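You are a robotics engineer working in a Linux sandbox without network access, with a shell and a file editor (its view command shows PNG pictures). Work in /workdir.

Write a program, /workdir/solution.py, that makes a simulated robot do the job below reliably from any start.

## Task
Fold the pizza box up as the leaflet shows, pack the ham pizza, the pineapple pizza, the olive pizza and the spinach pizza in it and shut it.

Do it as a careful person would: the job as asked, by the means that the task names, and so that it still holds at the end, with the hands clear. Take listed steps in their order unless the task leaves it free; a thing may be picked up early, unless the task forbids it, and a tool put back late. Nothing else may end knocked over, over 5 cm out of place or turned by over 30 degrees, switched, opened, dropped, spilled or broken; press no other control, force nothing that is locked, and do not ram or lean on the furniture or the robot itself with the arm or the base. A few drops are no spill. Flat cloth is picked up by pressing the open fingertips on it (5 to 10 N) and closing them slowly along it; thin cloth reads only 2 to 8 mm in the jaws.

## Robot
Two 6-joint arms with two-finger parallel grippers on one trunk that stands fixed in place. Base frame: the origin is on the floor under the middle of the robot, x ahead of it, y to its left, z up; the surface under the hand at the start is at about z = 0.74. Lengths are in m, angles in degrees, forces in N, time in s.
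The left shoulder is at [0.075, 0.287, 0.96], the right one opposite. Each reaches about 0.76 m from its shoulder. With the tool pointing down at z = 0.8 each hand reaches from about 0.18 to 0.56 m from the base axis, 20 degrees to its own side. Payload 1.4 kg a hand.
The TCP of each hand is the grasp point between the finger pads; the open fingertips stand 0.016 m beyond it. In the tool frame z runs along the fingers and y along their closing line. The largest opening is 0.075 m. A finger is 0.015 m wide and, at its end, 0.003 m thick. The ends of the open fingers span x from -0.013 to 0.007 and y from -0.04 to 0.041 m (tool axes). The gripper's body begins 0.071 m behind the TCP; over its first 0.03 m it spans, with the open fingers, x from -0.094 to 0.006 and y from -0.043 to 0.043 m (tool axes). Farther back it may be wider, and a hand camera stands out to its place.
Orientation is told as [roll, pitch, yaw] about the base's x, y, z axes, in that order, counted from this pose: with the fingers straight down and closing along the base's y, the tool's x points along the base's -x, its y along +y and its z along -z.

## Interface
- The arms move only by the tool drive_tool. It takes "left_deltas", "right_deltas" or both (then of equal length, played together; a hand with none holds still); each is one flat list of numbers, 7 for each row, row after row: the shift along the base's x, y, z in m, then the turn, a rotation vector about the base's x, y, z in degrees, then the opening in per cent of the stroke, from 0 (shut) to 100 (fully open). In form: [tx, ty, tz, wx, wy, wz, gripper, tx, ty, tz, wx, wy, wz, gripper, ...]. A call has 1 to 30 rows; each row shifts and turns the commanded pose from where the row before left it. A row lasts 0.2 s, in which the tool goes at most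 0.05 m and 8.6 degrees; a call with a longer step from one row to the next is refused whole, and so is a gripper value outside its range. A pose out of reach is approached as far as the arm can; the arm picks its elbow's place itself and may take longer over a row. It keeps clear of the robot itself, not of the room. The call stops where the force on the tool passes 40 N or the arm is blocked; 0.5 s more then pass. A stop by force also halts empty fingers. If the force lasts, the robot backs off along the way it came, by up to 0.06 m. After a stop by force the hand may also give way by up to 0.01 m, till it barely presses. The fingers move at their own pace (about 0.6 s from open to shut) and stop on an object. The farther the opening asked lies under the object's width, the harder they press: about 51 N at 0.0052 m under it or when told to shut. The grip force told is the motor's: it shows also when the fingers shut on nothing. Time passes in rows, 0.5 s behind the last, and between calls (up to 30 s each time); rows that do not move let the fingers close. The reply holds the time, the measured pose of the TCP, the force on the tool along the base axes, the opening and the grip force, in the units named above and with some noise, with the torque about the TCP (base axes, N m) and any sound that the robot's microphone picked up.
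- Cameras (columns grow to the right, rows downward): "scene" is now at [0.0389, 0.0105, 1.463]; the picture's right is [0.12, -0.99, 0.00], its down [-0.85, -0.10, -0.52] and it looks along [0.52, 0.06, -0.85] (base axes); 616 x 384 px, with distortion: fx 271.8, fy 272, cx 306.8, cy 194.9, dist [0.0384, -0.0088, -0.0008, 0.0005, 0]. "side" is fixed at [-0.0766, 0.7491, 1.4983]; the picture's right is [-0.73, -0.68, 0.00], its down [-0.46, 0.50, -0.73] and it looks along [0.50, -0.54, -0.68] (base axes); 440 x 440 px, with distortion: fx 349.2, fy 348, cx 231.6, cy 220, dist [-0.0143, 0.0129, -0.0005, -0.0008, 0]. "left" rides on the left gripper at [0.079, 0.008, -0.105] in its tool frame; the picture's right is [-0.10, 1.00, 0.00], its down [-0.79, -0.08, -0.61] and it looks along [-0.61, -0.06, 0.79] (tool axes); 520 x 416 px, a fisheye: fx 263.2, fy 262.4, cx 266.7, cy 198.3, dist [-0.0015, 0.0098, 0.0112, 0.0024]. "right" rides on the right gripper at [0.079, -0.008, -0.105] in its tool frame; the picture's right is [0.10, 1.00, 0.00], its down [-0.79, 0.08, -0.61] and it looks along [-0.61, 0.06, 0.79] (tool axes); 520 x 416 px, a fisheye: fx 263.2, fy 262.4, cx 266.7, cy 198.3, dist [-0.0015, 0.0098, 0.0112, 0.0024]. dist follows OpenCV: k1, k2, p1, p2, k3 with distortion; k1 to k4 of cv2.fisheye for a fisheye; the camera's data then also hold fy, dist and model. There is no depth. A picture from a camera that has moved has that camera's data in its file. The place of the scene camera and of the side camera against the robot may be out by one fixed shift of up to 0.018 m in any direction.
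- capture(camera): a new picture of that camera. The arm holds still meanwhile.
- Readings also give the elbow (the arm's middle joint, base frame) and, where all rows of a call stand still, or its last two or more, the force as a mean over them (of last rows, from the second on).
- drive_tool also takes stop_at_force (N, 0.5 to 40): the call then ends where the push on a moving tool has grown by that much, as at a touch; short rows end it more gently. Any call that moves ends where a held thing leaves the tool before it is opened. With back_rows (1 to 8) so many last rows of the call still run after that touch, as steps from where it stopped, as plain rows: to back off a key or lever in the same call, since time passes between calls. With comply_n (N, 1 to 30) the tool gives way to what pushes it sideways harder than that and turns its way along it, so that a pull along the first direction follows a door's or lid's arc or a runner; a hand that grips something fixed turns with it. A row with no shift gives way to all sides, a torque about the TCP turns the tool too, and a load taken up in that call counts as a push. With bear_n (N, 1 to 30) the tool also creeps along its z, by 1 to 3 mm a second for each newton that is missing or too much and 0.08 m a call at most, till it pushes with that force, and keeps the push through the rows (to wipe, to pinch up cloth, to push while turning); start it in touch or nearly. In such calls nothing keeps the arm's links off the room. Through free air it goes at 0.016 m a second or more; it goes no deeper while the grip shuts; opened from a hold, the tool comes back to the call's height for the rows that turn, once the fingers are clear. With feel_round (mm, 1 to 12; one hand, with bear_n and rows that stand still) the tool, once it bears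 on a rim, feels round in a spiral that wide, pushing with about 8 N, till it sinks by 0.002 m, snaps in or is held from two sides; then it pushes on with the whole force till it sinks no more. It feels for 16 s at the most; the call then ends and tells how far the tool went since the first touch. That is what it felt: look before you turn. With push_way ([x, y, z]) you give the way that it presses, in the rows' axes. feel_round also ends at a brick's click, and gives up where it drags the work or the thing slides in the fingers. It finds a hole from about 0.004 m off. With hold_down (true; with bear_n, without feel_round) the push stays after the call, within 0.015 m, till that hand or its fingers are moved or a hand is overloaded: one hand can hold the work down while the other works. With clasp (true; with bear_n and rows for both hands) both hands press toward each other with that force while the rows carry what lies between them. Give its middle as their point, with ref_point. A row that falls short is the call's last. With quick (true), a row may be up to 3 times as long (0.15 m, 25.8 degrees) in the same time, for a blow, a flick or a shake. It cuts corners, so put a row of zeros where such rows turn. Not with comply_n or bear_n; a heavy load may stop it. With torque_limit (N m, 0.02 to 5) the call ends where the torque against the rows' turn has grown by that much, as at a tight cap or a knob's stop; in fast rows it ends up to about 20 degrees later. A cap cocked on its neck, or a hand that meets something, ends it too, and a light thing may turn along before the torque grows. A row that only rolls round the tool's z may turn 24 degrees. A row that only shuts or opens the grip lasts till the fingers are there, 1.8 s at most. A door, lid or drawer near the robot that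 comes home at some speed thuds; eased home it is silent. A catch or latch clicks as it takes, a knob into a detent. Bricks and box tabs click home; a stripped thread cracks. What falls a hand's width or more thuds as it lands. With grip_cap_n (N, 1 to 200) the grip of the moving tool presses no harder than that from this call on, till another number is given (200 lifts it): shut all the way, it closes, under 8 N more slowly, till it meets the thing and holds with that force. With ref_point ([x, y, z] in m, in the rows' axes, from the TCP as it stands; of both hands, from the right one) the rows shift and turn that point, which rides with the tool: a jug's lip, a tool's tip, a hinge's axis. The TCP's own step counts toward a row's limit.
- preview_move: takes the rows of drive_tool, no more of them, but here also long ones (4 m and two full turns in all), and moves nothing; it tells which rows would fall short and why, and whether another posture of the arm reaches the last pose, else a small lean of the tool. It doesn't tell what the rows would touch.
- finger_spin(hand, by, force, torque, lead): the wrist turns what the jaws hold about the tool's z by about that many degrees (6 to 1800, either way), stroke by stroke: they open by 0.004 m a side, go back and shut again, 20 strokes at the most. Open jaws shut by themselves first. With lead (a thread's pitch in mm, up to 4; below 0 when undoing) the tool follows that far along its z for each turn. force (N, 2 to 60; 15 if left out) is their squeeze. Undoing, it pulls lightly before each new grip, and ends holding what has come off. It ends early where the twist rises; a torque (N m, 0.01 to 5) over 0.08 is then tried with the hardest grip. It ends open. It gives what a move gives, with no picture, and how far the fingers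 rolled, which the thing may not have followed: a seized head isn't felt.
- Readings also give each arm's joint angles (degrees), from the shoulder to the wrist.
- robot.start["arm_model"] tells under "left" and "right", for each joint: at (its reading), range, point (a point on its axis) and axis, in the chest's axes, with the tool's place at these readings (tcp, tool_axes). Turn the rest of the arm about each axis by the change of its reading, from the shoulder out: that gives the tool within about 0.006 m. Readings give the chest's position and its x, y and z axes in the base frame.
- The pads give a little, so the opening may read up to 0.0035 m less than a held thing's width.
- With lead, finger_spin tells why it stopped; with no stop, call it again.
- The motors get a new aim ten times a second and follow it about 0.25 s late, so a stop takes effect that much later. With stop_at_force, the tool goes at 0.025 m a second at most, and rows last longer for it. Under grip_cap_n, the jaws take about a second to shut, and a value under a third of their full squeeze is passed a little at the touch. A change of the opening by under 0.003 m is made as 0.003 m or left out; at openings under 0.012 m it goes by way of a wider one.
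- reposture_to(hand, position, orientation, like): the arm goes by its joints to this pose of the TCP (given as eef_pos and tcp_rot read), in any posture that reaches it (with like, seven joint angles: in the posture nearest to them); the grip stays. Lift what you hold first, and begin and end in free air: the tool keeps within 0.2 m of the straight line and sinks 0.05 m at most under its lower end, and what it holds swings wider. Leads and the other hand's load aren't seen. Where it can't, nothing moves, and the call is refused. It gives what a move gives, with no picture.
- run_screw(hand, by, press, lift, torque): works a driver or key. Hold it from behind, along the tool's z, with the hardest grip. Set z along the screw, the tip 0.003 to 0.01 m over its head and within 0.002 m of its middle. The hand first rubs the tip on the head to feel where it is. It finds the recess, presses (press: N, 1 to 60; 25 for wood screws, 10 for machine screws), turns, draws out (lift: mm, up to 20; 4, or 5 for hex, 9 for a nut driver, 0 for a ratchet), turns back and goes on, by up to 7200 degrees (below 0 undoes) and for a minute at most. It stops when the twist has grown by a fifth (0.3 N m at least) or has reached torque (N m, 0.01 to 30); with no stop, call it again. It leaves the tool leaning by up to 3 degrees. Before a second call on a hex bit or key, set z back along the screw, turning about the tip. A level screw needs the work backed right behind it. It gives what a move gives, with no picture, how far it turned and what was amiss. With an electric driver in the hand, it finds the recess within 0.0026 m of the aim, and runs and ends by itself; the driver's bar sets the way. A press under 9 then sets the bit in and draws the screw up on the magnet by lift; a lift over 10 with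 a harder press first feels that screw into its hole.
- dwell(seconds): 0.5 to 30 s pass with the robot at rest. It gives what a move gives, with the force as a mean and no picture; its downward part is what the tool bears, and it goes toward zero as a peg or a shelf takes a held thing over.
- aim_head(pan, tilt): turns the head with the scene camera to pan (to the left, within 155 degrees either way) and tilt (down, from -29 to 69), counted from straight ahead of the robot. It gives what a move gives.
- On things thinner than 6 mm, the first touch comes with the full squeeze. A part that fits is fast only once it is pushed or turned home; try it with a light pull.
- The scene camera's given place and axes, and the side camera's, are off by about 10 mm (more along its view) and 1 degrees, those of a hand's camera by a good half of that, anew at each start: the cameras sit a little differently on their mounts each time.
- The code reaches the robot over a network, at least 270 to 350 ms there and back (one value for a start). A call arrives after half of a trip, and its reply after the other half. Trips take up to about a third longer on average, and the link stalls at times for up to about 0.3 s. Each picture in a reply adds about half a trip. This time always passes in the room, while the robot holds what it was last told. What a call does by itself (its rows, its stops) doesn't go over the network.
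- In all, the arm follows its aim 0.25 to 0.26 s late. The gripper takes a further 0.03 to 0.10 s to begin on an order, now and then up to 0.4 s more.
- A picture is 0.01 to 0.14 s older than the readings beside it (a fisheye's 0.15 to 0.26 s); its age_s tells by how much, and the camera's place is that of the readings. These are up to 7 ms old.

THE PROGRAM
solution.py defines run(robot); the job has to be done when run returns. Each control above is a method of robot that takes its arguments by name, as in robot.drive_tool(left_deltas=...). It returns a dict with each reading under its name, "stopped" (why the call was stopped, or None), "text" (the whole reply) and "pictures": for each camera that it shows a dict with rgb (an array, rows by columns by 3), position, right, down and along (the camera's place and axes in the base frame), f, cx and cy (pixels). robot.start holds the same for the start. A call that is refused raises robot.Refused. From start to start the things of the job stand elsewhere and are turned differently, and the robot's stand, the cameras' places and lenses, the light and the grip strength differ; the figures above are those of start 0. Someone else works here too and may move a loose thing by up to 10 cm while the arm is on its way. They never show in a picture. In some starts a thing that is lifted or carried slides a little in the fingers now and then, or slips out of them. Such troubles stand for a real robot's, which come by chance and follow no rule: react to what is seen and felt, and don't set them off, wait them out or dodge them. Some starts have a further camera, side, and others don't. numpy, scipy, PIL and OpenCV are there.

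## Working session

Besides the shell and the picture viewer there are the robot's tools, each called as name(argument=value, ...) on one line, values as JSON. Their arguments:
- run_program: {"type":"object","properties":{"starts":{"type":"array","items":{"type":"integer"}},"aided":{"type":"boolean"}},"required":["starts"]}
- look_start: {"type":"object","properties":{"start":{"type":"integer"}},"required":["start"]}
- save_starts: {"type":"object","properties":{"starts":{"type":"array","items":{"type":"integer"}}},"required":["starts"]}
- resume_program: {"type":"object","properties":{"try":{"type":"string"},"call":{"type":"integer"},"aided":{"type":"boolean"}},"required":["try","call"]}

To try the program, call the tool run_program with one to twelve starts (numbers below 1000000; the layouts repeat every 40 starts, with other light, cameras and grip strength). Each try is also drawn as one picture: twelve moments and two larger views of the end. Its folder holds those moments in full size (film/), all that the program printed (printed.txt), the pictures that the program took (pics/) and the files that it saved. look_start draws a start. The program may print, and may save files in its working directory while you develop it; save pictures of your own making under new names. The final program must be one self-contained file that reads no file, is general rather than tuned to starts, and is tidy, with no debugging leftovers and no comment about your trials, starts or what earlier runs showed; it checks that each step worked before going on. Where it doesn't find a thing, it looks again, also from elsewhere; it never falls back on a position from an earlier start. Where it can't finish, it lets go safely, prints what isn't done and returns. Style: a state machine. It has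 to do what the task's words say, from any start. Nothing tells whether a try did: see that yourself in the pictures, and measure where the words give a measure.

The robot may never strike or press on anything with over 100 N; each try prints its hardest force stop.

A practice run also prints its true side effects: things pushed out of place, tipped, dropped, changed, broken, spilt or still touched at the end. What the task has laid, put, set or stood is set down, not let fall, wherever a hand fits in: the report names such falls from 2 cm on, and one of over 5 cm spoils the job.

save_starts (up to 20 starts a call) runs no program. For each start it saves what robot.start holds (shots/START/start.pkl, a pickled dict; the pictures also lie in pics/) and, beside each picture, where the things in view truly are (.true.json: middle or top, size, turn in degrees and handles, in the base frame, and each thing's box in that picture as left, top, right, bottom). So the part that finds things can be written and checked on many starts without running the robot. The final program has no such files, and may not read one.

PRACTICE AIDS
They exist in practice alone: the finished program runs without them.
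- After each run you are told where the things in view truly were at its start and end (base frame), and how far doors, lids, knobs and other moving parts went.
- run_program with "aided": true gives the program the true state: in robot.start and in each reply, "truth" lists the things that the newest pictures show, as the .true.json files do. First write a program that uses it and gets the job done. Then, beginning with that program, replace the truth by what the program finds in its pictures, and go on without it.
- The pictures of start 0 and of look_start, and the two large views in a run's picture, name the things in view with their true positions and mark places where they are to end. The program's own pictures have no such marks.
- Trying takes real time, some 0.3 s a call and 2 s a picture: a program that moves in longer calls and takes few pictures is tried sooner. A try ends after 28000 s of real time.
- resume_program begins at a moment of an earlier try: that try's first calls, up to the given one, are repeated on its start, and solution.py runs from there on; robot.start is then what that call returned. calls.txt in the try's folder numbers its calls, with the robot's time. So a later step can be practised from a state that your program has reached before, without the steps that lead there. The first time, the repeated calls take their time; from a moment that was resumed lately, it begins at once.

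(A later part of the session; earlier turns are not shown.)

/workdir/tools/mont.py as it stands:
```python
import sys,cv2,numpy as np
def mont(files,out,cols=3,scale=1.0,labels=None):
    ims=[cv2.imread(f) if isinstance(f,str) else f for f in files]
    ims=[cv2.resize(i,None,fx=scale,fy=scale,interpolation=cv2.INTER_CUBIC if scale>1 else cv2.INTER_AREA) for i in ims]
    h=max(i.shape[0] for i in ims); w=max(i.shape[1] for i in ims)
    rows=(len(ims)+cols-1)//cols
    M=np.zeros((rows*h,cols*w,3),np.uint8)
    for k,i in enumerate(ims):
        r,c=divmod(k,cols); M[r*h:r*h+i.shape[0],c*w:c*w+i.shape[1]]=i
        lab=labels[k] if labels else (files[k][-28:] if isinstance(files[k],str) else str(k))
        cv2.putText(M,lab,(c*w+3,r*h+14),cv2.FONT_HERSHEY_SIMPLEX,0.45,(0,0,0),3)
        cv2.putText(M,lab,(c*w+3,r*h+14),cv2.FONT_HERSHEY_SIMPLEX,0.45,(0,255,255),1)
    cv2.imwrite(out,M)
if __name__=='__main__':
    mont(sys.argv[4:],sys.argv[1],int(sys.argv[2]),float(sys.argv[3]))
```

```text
truly, at the start (base frame, m): pizza box middle [0.302, 0.081, 0.741], turned -66.0 degrees; ham pizza middle [0.408, -0.257, 0.759], turned -90.0 degrees; pizza box inside top [0.304, 0.081, 0.743], turned -66.0 degrees; pineapple pizza middle [0.408, -0.167, 0.759], turned -20.0 degrees; olive pizza middle [0.318, -0.257, 0.759], turned 50.0 degrees; spinach pizza middle [0.318, -0.167, 0.759], turned 120.0 degrees; small beech board middle [0.363, -0.212, 0.745], turned -90.0 degrees; pizza box front wall middle [0.199, 0.035, 0.741], turned to -0.0 degrees (shut 90.0, open 0.0); pizza box wall top middle [0.174, 0.024, 0.741], turned to -0.0 degrees (shut 90.0, open 0.0); pizza box right side middle [0.35, -0.027, 0.741], turned to 0.0 degrees (shut 90.0, open 0.0); pizza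 box left side middle [0.254, 0.189, 0.741], turned to 0.0 degrees (shut 90.0, open 0.0); pizza box inner wall middle [0.149, 0.013, 0.741], turned to -0.0 degrees (shut 90.0, open 0.0); pizza box right front ear middle [0.245, -0.074, 0.741], turned to -0.0 degrees (shut 90.0, open 0.0); pizza box back wall middle [0.406, 0.127, 0.741], turned to -0.0 degrees (shut 90.0, open 0.0); pizza box left front ear middle [0.149, 0.142, 0.741], turned to -0.0 degrees (shut 90.0, open 0.0); napkin middle [0.536, -0.448, 0.759], its own corners [[0.519, -0.526, 0.741], [0.457, -0.428, 0.741], [0.627, -0.351, 0.741], [0.66, -0.529, 0.741]], 32% lying open
truly, at the end (base frame, m): pizza box middle [0.302, 0.081, 0.741], turned -66.0 degrees; ham pizza middle [0.408, -0.257, 0.759], turned -90.0 degrees; pizza box inside top [0.304, 0.081, 0.743], turned -66.0 degrees; pineapple pizza middle [0.408, -0.167, 0.759], turned -20.0 degrees; olive pizza middle [0.318, -0.257, 0.759], turned 50.0 degrees; spinach pizza middle [0.318, -0.167, 0.759], turned 120.0 degrees; pizza box left back ear middle [0.357, 0.234, 0.741], turned to 0.0 degrees (shut 90.0, open 0.0); small beech board middle [0.363, -0.212, 0.745], turned -90.0 degrees; pizza box left side middle [0.254, 0.189, 0.741], turned to 0.0 degrees (shut 90.0, open 0.0); napkin middle [0.536, -0.448, 0.759], its own corners [[0.519, -0.526, 0.741], [0.457, -0.428, 0.741], [0.627, -0.351, 0.741], [0.66, -0.529, 0.741]], 32% lying open; pizza box left lid wing middle [0.463, 0.271, 0.741], turned to 0.0 degrees (shut 90.0, open 0.0); pizza box left front ear middle [0.149, 0.142, 0.741], turned to -0.0 degrees (shut 90.0, open 0.0); pizza box back wall middle [0.406, 0.127, 0.741], turned to -0.0 degrees (shut 90.0, open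 0.0); pizza box right front ear middle [0.245, -0.074, 0.741], turned to -0.0 degrees (shut 90.0, open 0.0); pizza box lid middle [0.504, 0.171, 0.741], turned to 0.0 degrees (shut 90.0, open 0.0)
truly, parts that move: pizza box front wall turns from 90 (shut) to 0 (open) degrees: -0 at the start, -0 to -0 on the way, -0 at the end; pizza box wall top turns from 90 (shut) to 0 (open) degrees: -0 at the start, -0 to -0 on the way, -0 at the end; pizza box right side turns from 90 (shut) to 0 (open) degrees: 0 at the start, 0 to 0 on the way, 0 at the end; pizza box left side turns from 90 (shut) to 0 (open) degrees: 0 at the start, 0 to 0 on the way, 0 at the end; pizza box inner wall turns from 90 (shut) to 0 (open) degrees: -0 at the start, -0 to -0 on the way, -0 at the end; pizza box right front ear turns from 90 (shut) to 0 (open) degrees: -0 at the start, -0 to -0 on the way, -0 at the end; pizza box back wall turns from 90 (shut) to 0 (open) degrees: -0 at the start, -0 to -0 on the way, -0 at the end; pizza box left front ear turns from 90 (shut) to 0 (open) degrees: -0 at the start, -0 to -0 on the way, -0 at the end
57 end | 302 81 741 24

start 33: the program ran to its end; ended at 107 s after 57 calls; force stops 0; side effects: none; picture: runs/064_start33/film.png
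truly, at the start (base frame, m): pizza box middle [0.349, 0.211, 0.741], turned -90.0 degrees; ham pizza middle [0.31, -0.027, 0.759], turned 91.0 degrees; pizza box inside top [0.351, 0.211, 0.743], turned -90.0 degrees; pineapple pizza middle [0.312, -0.117, 0.759], turned 161.0 degrees; olive pizza middle [0.4, -0.025, 0.759], turned -129.0 degrees; spinach pizza middle [0.402, -0.115, 0.759], turned -59.0 degrees; small beech board middle [0.356, -0.071, 0.745], turned 91.0 degrees; pizza box front wall middle [0.236, 0.212, 0.741], turned to -0.0 degrees (shut 90.0, open 0.0); pizza box left side middle [0.349, 0.33, 0.741], turned to 0.0 degrees (shut 90.0, open 0.0); pizza box wall top middle [0.208, 0.212, 0.741], turned to -0.0 degrees (shut 90.0, open 0.0); pizza box right side middle [0.349, 0.093, 0.741], turned to 0.0 degrees (shut 90.0, open 0.0); pizza box back wall middle [0.462, 0.211, 0.741], turned to -0.0 degrees (shut 90.0, open 0.0); pizza box left front ear middle [0.234, 0.33, 0.741], turned to -0.0 degrees (shut 90.0, open 0.0); pizza box inner wall middle [0.182, 0.212, 0.741], turned to 0.0 degrees (shut 90.0, open 0.0); pizza box right front ear middle [0.234, 0.094, 0.741], turned to -0.0 degrees (shut 90.0, open 0.0); pizza box left back ear middle [0.462, 0.329, 0.741], turned to 0.0 degrees (shut 90.0, open 0.0)
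truly, at the end (base frame, m): pizza box middle [0.349, 0.211, 0.741], turned -90.0 degrees; ham pizza middle [0.31, -0.027, 0.759], turned 91.0 degrees; pizza box inside top [0.351, 0.211, 0.743], turned -90.0 degrees; pineapple pizza middle [0.312, -0.117, 0.759], turned 161.0 degrees; olive pizza middle [0.4, -0.025, 0.759], turned -129.0 degrees; spinach pizza middle [0.402, -0.115, 0.759], turned -59.0 degrees; pizza box left front ear middle [0.234, 0.33, 0.741], turned to -0.0 degrees (shut 90.0, open 0.0); pizza box left side middle [0.349, 0.33, 0.741], turned to 0.0 degrees (shut 90.0, open 0.0); pizza box front wall middle [0.236, 0.212, 0.741], turned to -0.0 degrees (shut 90.0, open 0.0); pizza box left back ear middle [0.462, 0.329, 0.741], turned to 0.0 degrees (shut 90.0, open 0.0); pizza box wall top middle [0.208, 0.212, 0.741], turned to -0.0 degrees (shut 90.0, open 0.0); pizza box inner wall middle [0.182, 0.212, 0.741], turned to 0.0 degrees (shut 90.0, open 0.0); napkin middle [0.536, -0.348, 0.759], its own corners [[0.519, -0.426, 0.741], [0.457, -0.328, 0.741], [0.628, -0.251, 0.741], [0.66, -0.429, 0.741]], 32% lying open; pizza box back wall middle [0.462, 0.211, 0.741], turned to -0.0 degrees (shut 90.0, open 0.0); pizza box left lid wing middle [0.574, 0.319, 0.741], turned to 0.0 degrees (shut 90.0, open 0.0); pizza box right front ear middle [0.234, 0.094, 0.741], turned to -0.0 degrees (shut 90.0, open 0.0)
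truly, parts that move: pizza box front wall turns from 90 (shut) to 0 (open) degrees: -0 at the start, -0 to -0 on the way, -0 at the end; pizza box left side turns from 90 (shut) to 0 (open) degrees: 0 at the start, 0 to 0 on the way, 0 at the end; pizza box wall top turns from 90 (shut) to 0 (open) degrees: -0 at the start, -0 to -0 on the way, -0 at the end; pizza box right side turns from 90 (shut) to 0 (open) degrees: 0 at the start, 0 to 0 on the way, 0 at the end; pizza box back wall turns from 90 (shut) to 0 (open) degrees: -0 at the start, -0 to -0 on the way, -0 at the end; pizza box left front ear turns from 90 (shut) to 0 (open) degrees: -0 at the start, -0 to -0 on the way, -0 at the end; pizza box inner wall turns from 90 (shut) to 0 (open) degrees: 0 at the start, 0 to 0 on the way, 0 at the end; pizza box right front ear turns from 90 (shut) to 0 (open) degrees: -0 at the start, -0 to -0 on the way, -0 at the end
57 end | 349 211 741 0

start 38: the program ran to its end; ended at 104 s after 57 calls; force stops 1, the hardest at 52 N; side effects: mini pizza2 was dropped, not set down; pineapple pizza was let fall 10 cm into its place; picture: runs/064_start38/film.png
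truly, at the start (base frame, m): pizza box middle [0.353, 0.233, 0.741], turned -105.0 degrees; ham pizza middle [0.467, -0.027, 0.759], turned 77.0 degrees; pizza box inside top [0.354, 0.233, 0.743], turned -105.0 degrees; pineapple pizza middle [0.446, -0.114, 0.759], turned 147.0 degrees; olive pizza middle [0.555, -0.048, 0.759], turned -143.0 degrees; spinach pizza middle [0.534, -0.135, 0.759], turned -73.0 degrees; pizza box right side middle [0.323, 0.119, 0.741], turned to 0.0 degrees (shut 90.0, open 0.0); pizza box right back ear middle [0.432, 0.091, 0.741], turned to 0.0 degrees (shut 90.0, open 0.0); pizza box back wall middle [0.462, 0.205, 0.741], turned to -0.0 degrees (shut 90.0, open 0.0); pizza box right front ear middle [0.212, 0.148, 0.741], turned to -0.0 degrees (shut 90.0, open 0.0); pizza box front wall middle [0.243, 0.262, 0.741], turned to -0.0 degrees (shut 90.0, open 0.0); pizza box wall top middle [0.217, 0.269, 0.741], turned to -0.0 degrees (shut 90.0, open 0.0); pizza box left side middle [0.383, 0.348, 0.741], turned to 0.0 degrees (shut 90.0, open 0.0); pizza box right lid wing middle [0.542, 0.072, 0.741], turned to 0.0 degrees (shut 90.0, open 0.0); pizza box inner wall middle [0.191, 0.276, 0.741], turned to -0.0 degrees (shut 90.0, open 0.0); pizza box left back ear middle [0.492, 0.319, 0.741], turned to 0.0 degrees (shut 90.0, open 0.0)
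truly, at the end (base frame, m): pizza box middle [0.353, 0.233, 0.741], turned -105.0 degrees; ham pizza middle [0.467, -0.027, 0.759], turned 77.0 degrees; pizza box inside top [0.354, 0.233, 0.743], turned -105.0 degrees; pineapple pizza middle [0.464, -0.136, 0.759], turned 132.0 degrees; olive pizza middle [0.555, -0.048, 0.759], turned -143.0 degrees; spinach pizza middle [0.534, -0.135, 0.759], turned -73.0 degrees; pizza box left front ear middle [0.271, 0.377, 0.741], turned to -0.0 degrees (shut 90.0, open 0.0); pizza box left side middle [0.383, 0.348, 0.741], turned to 0.0 degrees (shut 90.0, open 0.0); pizza box inner wall middle [0.191, 0.276, 0.741], turned to -0.0 degrees (shut 90.0, open 0.0); pizza box wall top middle [0.217, 0.269, 0.741], turned to -0.0 degrees (shut 90.0, open 0.0); pizza box front wall middle [0.243, 0.262, 0.741], turned to -0.0 degrees (shut 90.0, open 0.0); pizza box left back ear middle [0.492, 0.319, 0.741], turned to 0.0 degrees (shut 90.0, open 0.0); pizza box right front ear middle [0.212, 0.148, 0.741], turned to -0.0 degrees (shut 90.0, open 0.0); pizza box back wall middle [0.462, 0.205, 0.741], turned to -0.0 degrees (shut 90.0, open 0.0); napkin middle [0.586, -0.348, 0.759], its own corners [[0.569, -0.426, 0.741], [0.507, -0.328, 0.741], [0.678, -0.251, 0.741], [0.71, -0.429, 0.741]], 32% lying open; pizza box right side middle [0.323, 0.119, 0.741], turned to 0.0 degrees (shut 90.0, open 0.0)
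truly, parts that move: pizza box right side turns from 90 (shut) to 0 (open) degrees: 0 at the start, 0 to 0 on the way, 0 at the end; pizza box right back ear turns from 90 (shut) to 0 (open) degrees: 0 at the start, 0 to 0 on the way, 0 at the end; pizza box back wall turns from 90 (shut) to 0 (open) degrees: -0 at the start, -0 to -0 on the way, -0 at the end; pizza box right front ear turns from 90 (shut) to 0 (open) degrees: -0 at the start, -0 to -0 on the way, -0 at the end; pizza box front wall turns from 90 (shut) to 0 (open) degrees: -0 at the start, -0 to -0 on the way, -0 at the end; pizza box wall top turns from 90 (shut) to 0 (open) degrees: -0 at the start, -0 to -0 on the way, -0 at the end; pizza box left side turns from 90 (shut) to 0 (open) degrees: 0 at the start, 0 to 0 on the way, 0 at the end; pizza box right lid wing turns from 90 (shut) to 0 (open) degrees: 0 at the start, 0 to 0 on the way, 0 at the end
STOP stopped in row 9 (right hand): the force on the tool passed its limit at 52 N (the readings are from after the stop); the commanded pose is now the measured one []
57 end | 353 233 741 -15
```

```bash
ls /workdir/runs | tail -14
```

```text
062_start0
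063_start0
064_start0
064_start10
064_start14
064_start17
064_start20
064_start22
064_start26
064_start29
064_start33
064_start38
064_start4
064_start7
```

```bash
cd /workdir
ls runs/064_start0/pics | grep png | tr '\n' ' '; python3 tools/mont.py tmp/m.png 4 0.95 runs/064_start{0,4,7,10,14,17,20,22,26,29,33,38}/pics/006_left.png
```

```text
000_left.png 000_right.png 000_scene.png 000_side.png 002_scene.png 003_left.png 004_right.png 007_left.png 009_left.png 012_left.png 014_left.png 017_left.png 019_left.png 022_left.png 024_left.png 027_left.png 029_left.png 032_left.png 034_left.png 037_left.png 039_left.png 044_right.png 046_right.png 049_right.png 051_right.png 054_right.png 057_right.png 059_right.png 062_right.png 064_right.png 067_right.png 069_right.png 072_scene.png [ WARN:0@0.014] global loadsave.cpp:275 findDecoder imread_('runs/064_start0/pics/006_left.png'): can't open/read file: check file path/integrity
[ WARN:0@0.014] global loadsave.cpp:275 findDecoder imread_('runs/064_start4/pics/006_left.png'): can't open/read file: check file path/integrity
[ WARN:0@0.014] global loadsave.cpp:275 findDecoder imread_('runs/064_start7/pics/006_left.png'): can't open/read file: check file path/integrity
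[ WARN:0@0.014] global loadsave.cpp:275 findDecoder imread_('runs/064_start10/pics/006_left.png'): can't open/read file: check file path/integrity
[ WARN:0@0.014] global loadsave.cpp:275 findDecoder imread_('runs/064_start14/pics/006_left.png'): can't open/read file: check file path/integrity
[ WARN:0@0.014] global loadsave.cpp:275 findDecoder imread_('runs/064_start17/pics/006_left.png'): can't open/read file: check file path/integrity
[ WARN:0@0.014] global loadsave.cpp:275 findDecoder imread_('runs/064_start20/pics/006_left.png'): can't open/read file: check file path/integrity
[ WARN:0@0.014] global loadsave.cpp:275 findDecoder imread_('runs/064_start22/pics/006_left.png'): can't open/read file: check file path/integrity
[ WARN:0@0.015] global loadsave.cpp:275 findDecoder imread_('runs/064_start26/pics/006_left.png'): can't open/read file: check file path/integrity
[ WARN:0@0.015] global loadsave.cpp:275 findDecoder imread_('runs/064_start29/pics/006_left.png'): can't open/read file: check file path/integrity
[ WARN:0@0.015] global loadsave.cpp:275 findDecoder imread_('runs/064_start33/pics/006_left.png'): can't open/read file: check file path/integrity
[ WARN:0@0.015] global loadsave.cpp:275 findDecoder imread_('runs/064_start38/pics/006_left.png'): can't open/read file: check file path/integrity
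Traceback (most recent call last):
  File "/workdir/tools/mont.py", line 15, in <module>
    mont(sys.argv[4:],sys.argv[1],int(sys.argv[2]),float(sys.argv[3]))
    ~~~~^^^^^^^^^^^^^^^^^^^^^^^^^^^^^^^^^^^^^^^^^^^^^^^^^^^^^^^^^^^^^^
  File "/workdir/tools/mont.py", line 4, in mont
    ims=[cv2.resize(i,None,fx=scale,fy=scale,interpolation=cv2.INTER_CUBIC if scale>1 else cv2.INTER_AREA) for i in ims]
         ~~~~~~~~~~^^^^^^^^^^^^^^^^^^^^^^^^^^^^^^^^^^^^^^^^^^^^^^^^^^^^^^^^^^^^^^^^^^^^^^^^^^^^^^^^^^^^^^^
cv2.error: OpenCV(4.12.0) /io/opencv/modules/imgproc/src/resize.cpp:4208: error: (-215:Assertion failed) !ssize.empty() in function 'resize'
```

View /workdir/tmp/m.png

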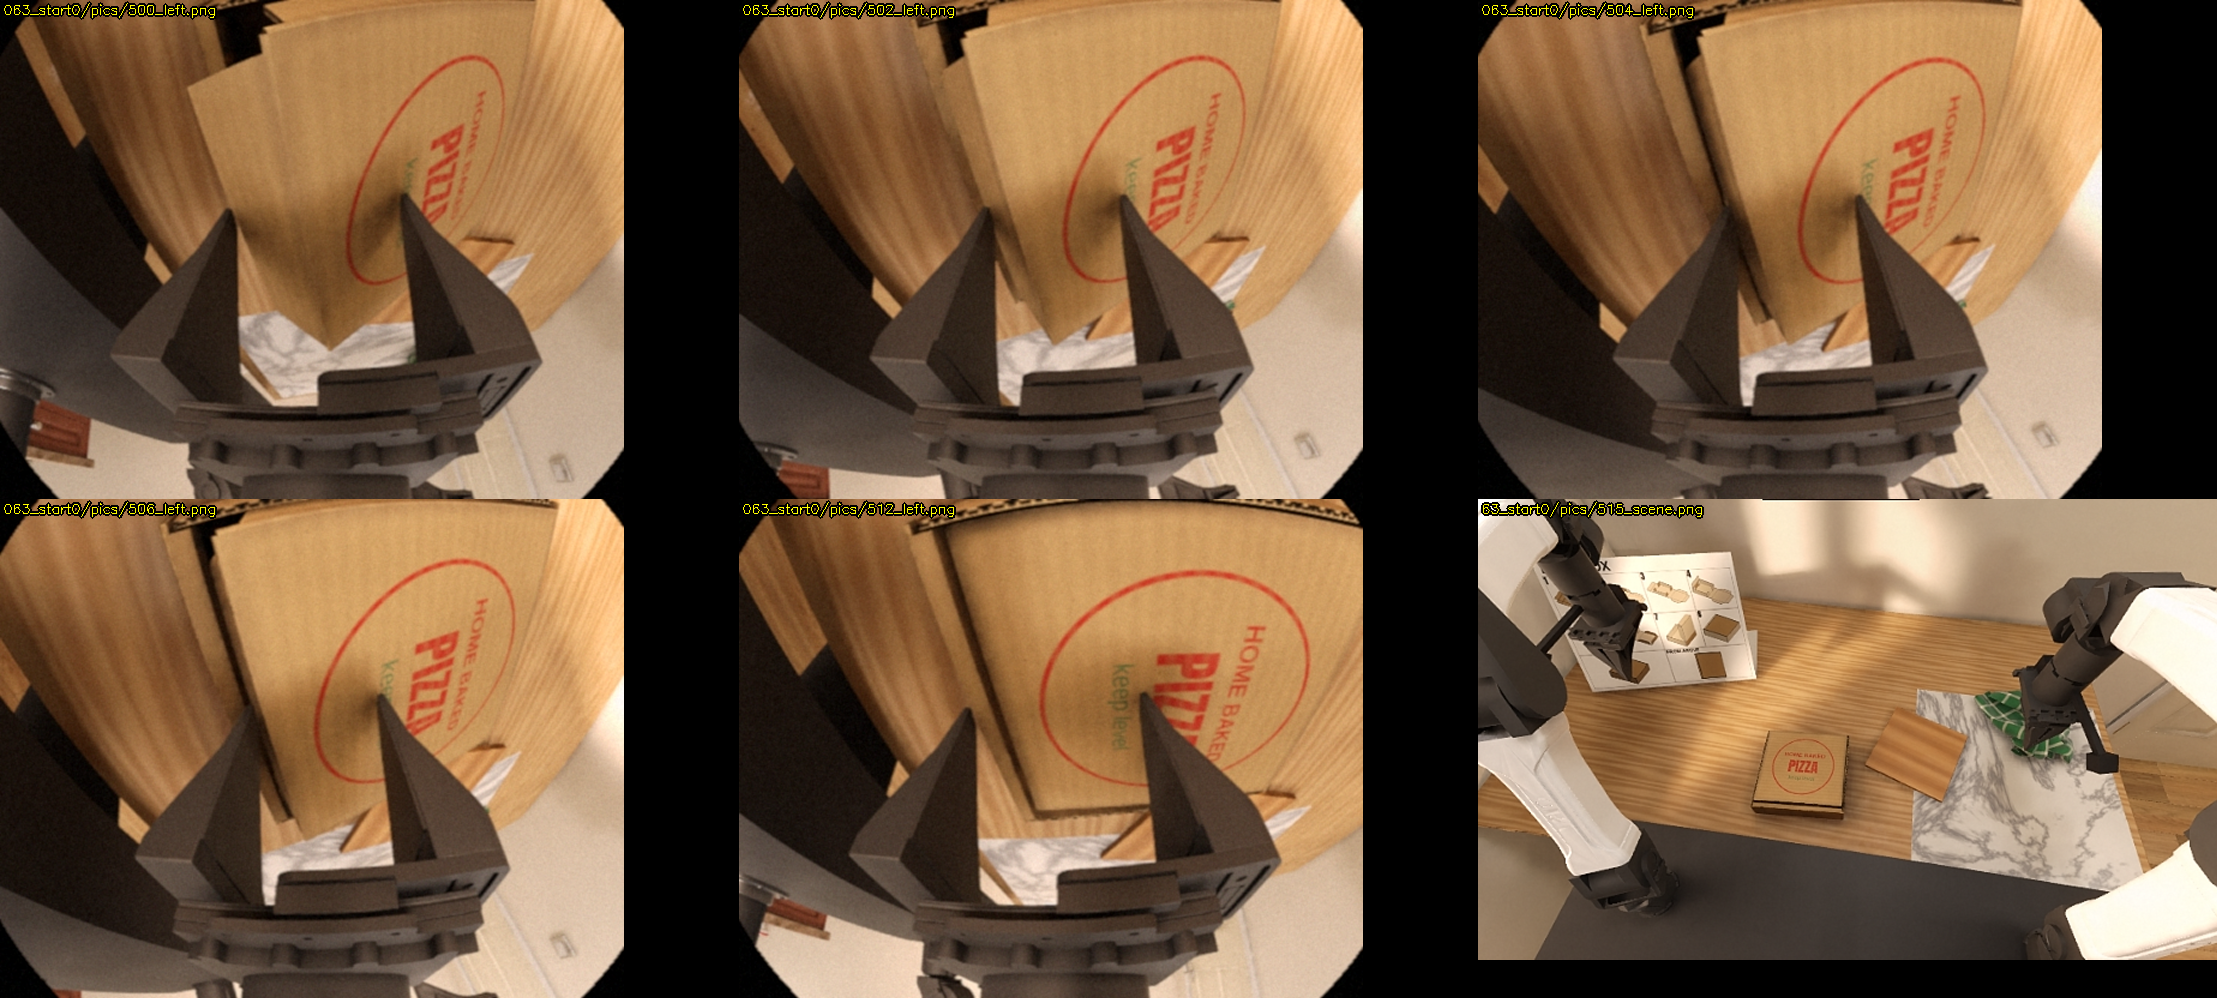

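```bash
cd /workdir && cat > tools/pics.py <<'E'
import glob,os
def pics(run,cam=''):
    return [f for f in sorted(glob.glob(f'/workdir/runs/{run}/pics/*{cam}.png')) if not os.path.basename(f).startswith('000')]
CAL=['064_start%d'%s for s in (0,4,7,10,14,17,20,22,26,29,33,38)]
E
python3 - <<'E'
import sys; sys.path.insert(0,'/workdir/tools')
from pics import *; from mont import mont
mont([pics(r,'left')[1] for r in CAL],'/workdir/tmp/m.png',4,0.9)
E
```

```text
(no output)
```

View /workdir/tmp/m.png

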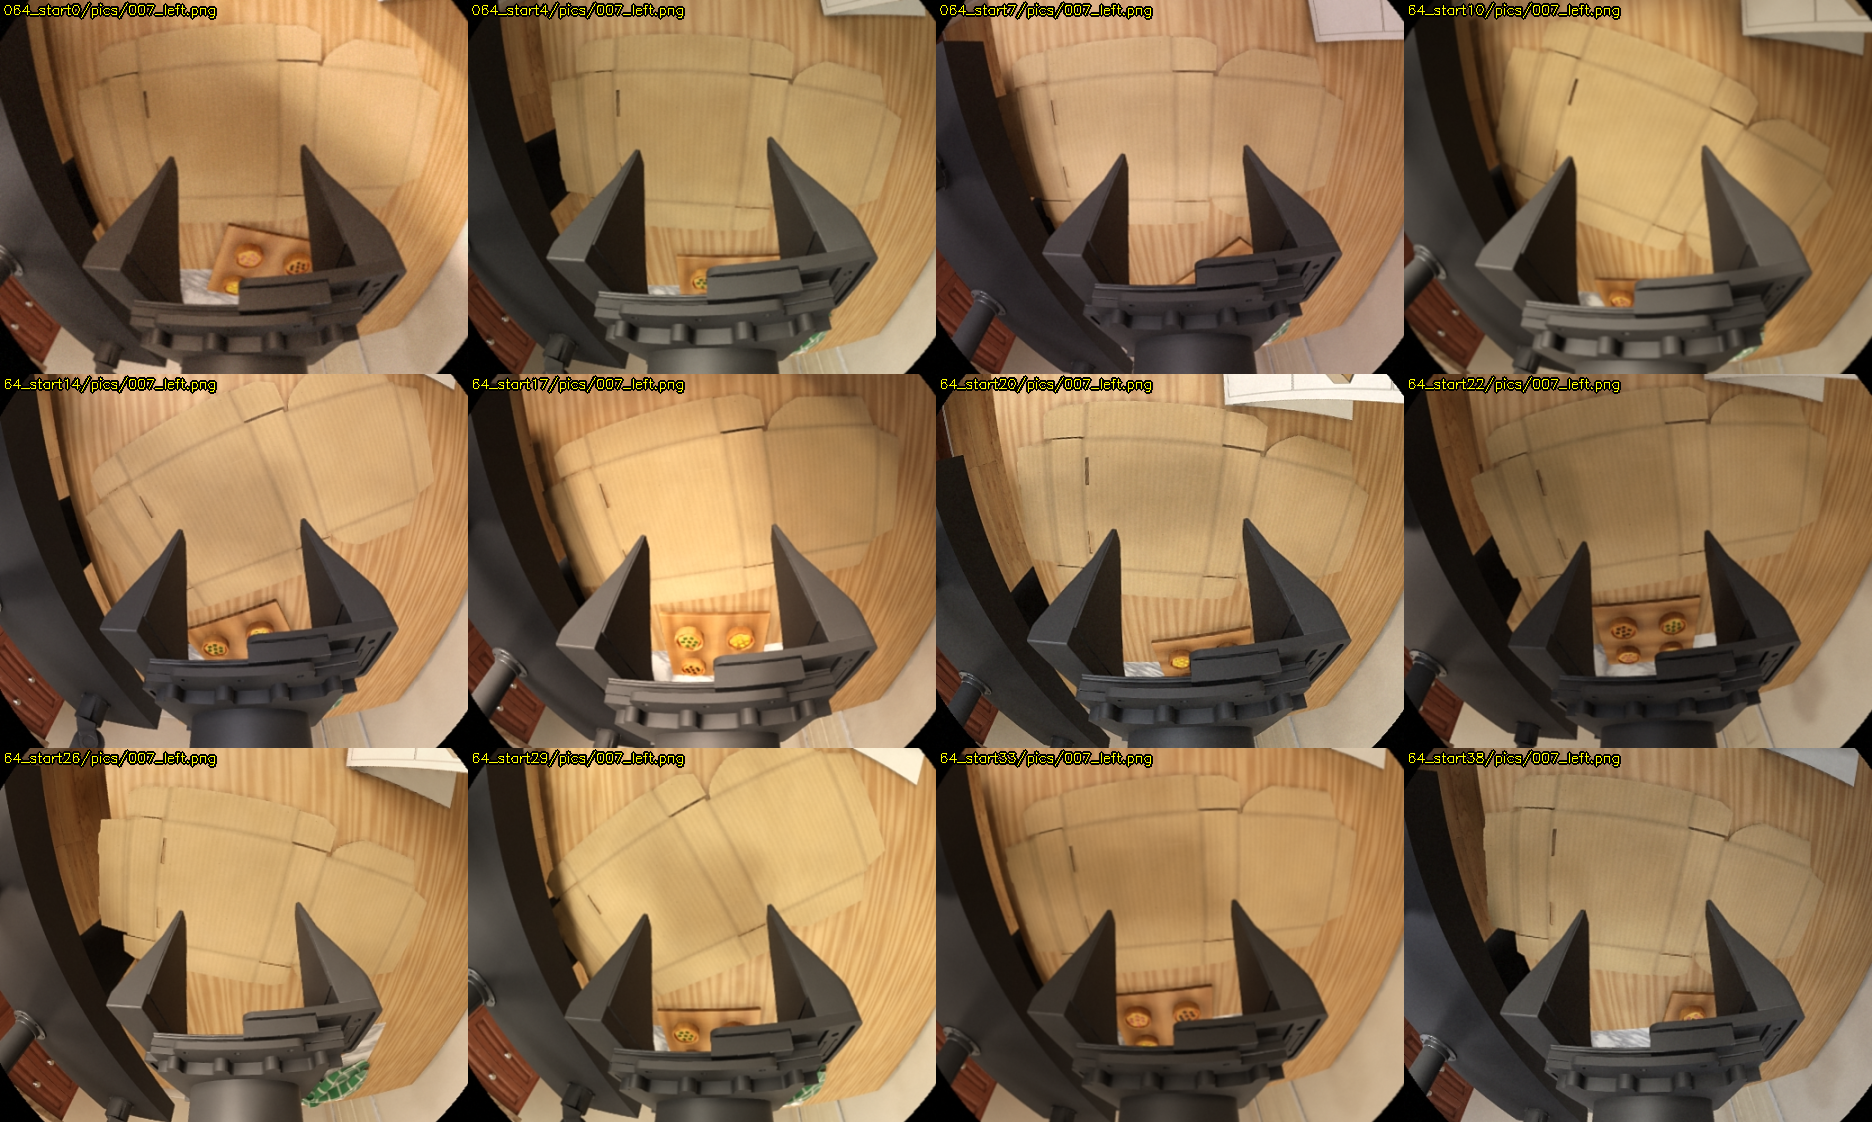

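```bash
cd /workdir; ls; ls src tools 2>/dev/null; wc -l src/*.py
```

```text
build.sh
exp.py
pics
runs
shots
solution.py
src
start0
tmp
tools
src:
dev0.py
dev1.py
dev2.py
motion.py

tools:
cam.py
fric.py
gapcmd.py
ident.py
jl.py
kin.py
lay.py
mont.py
pics.py
reach.py
tab.py
   57 src/dev0.py
   94 src/dev1.py
  221 src/dev2.py
  132 src/motion.py
  504 total
```

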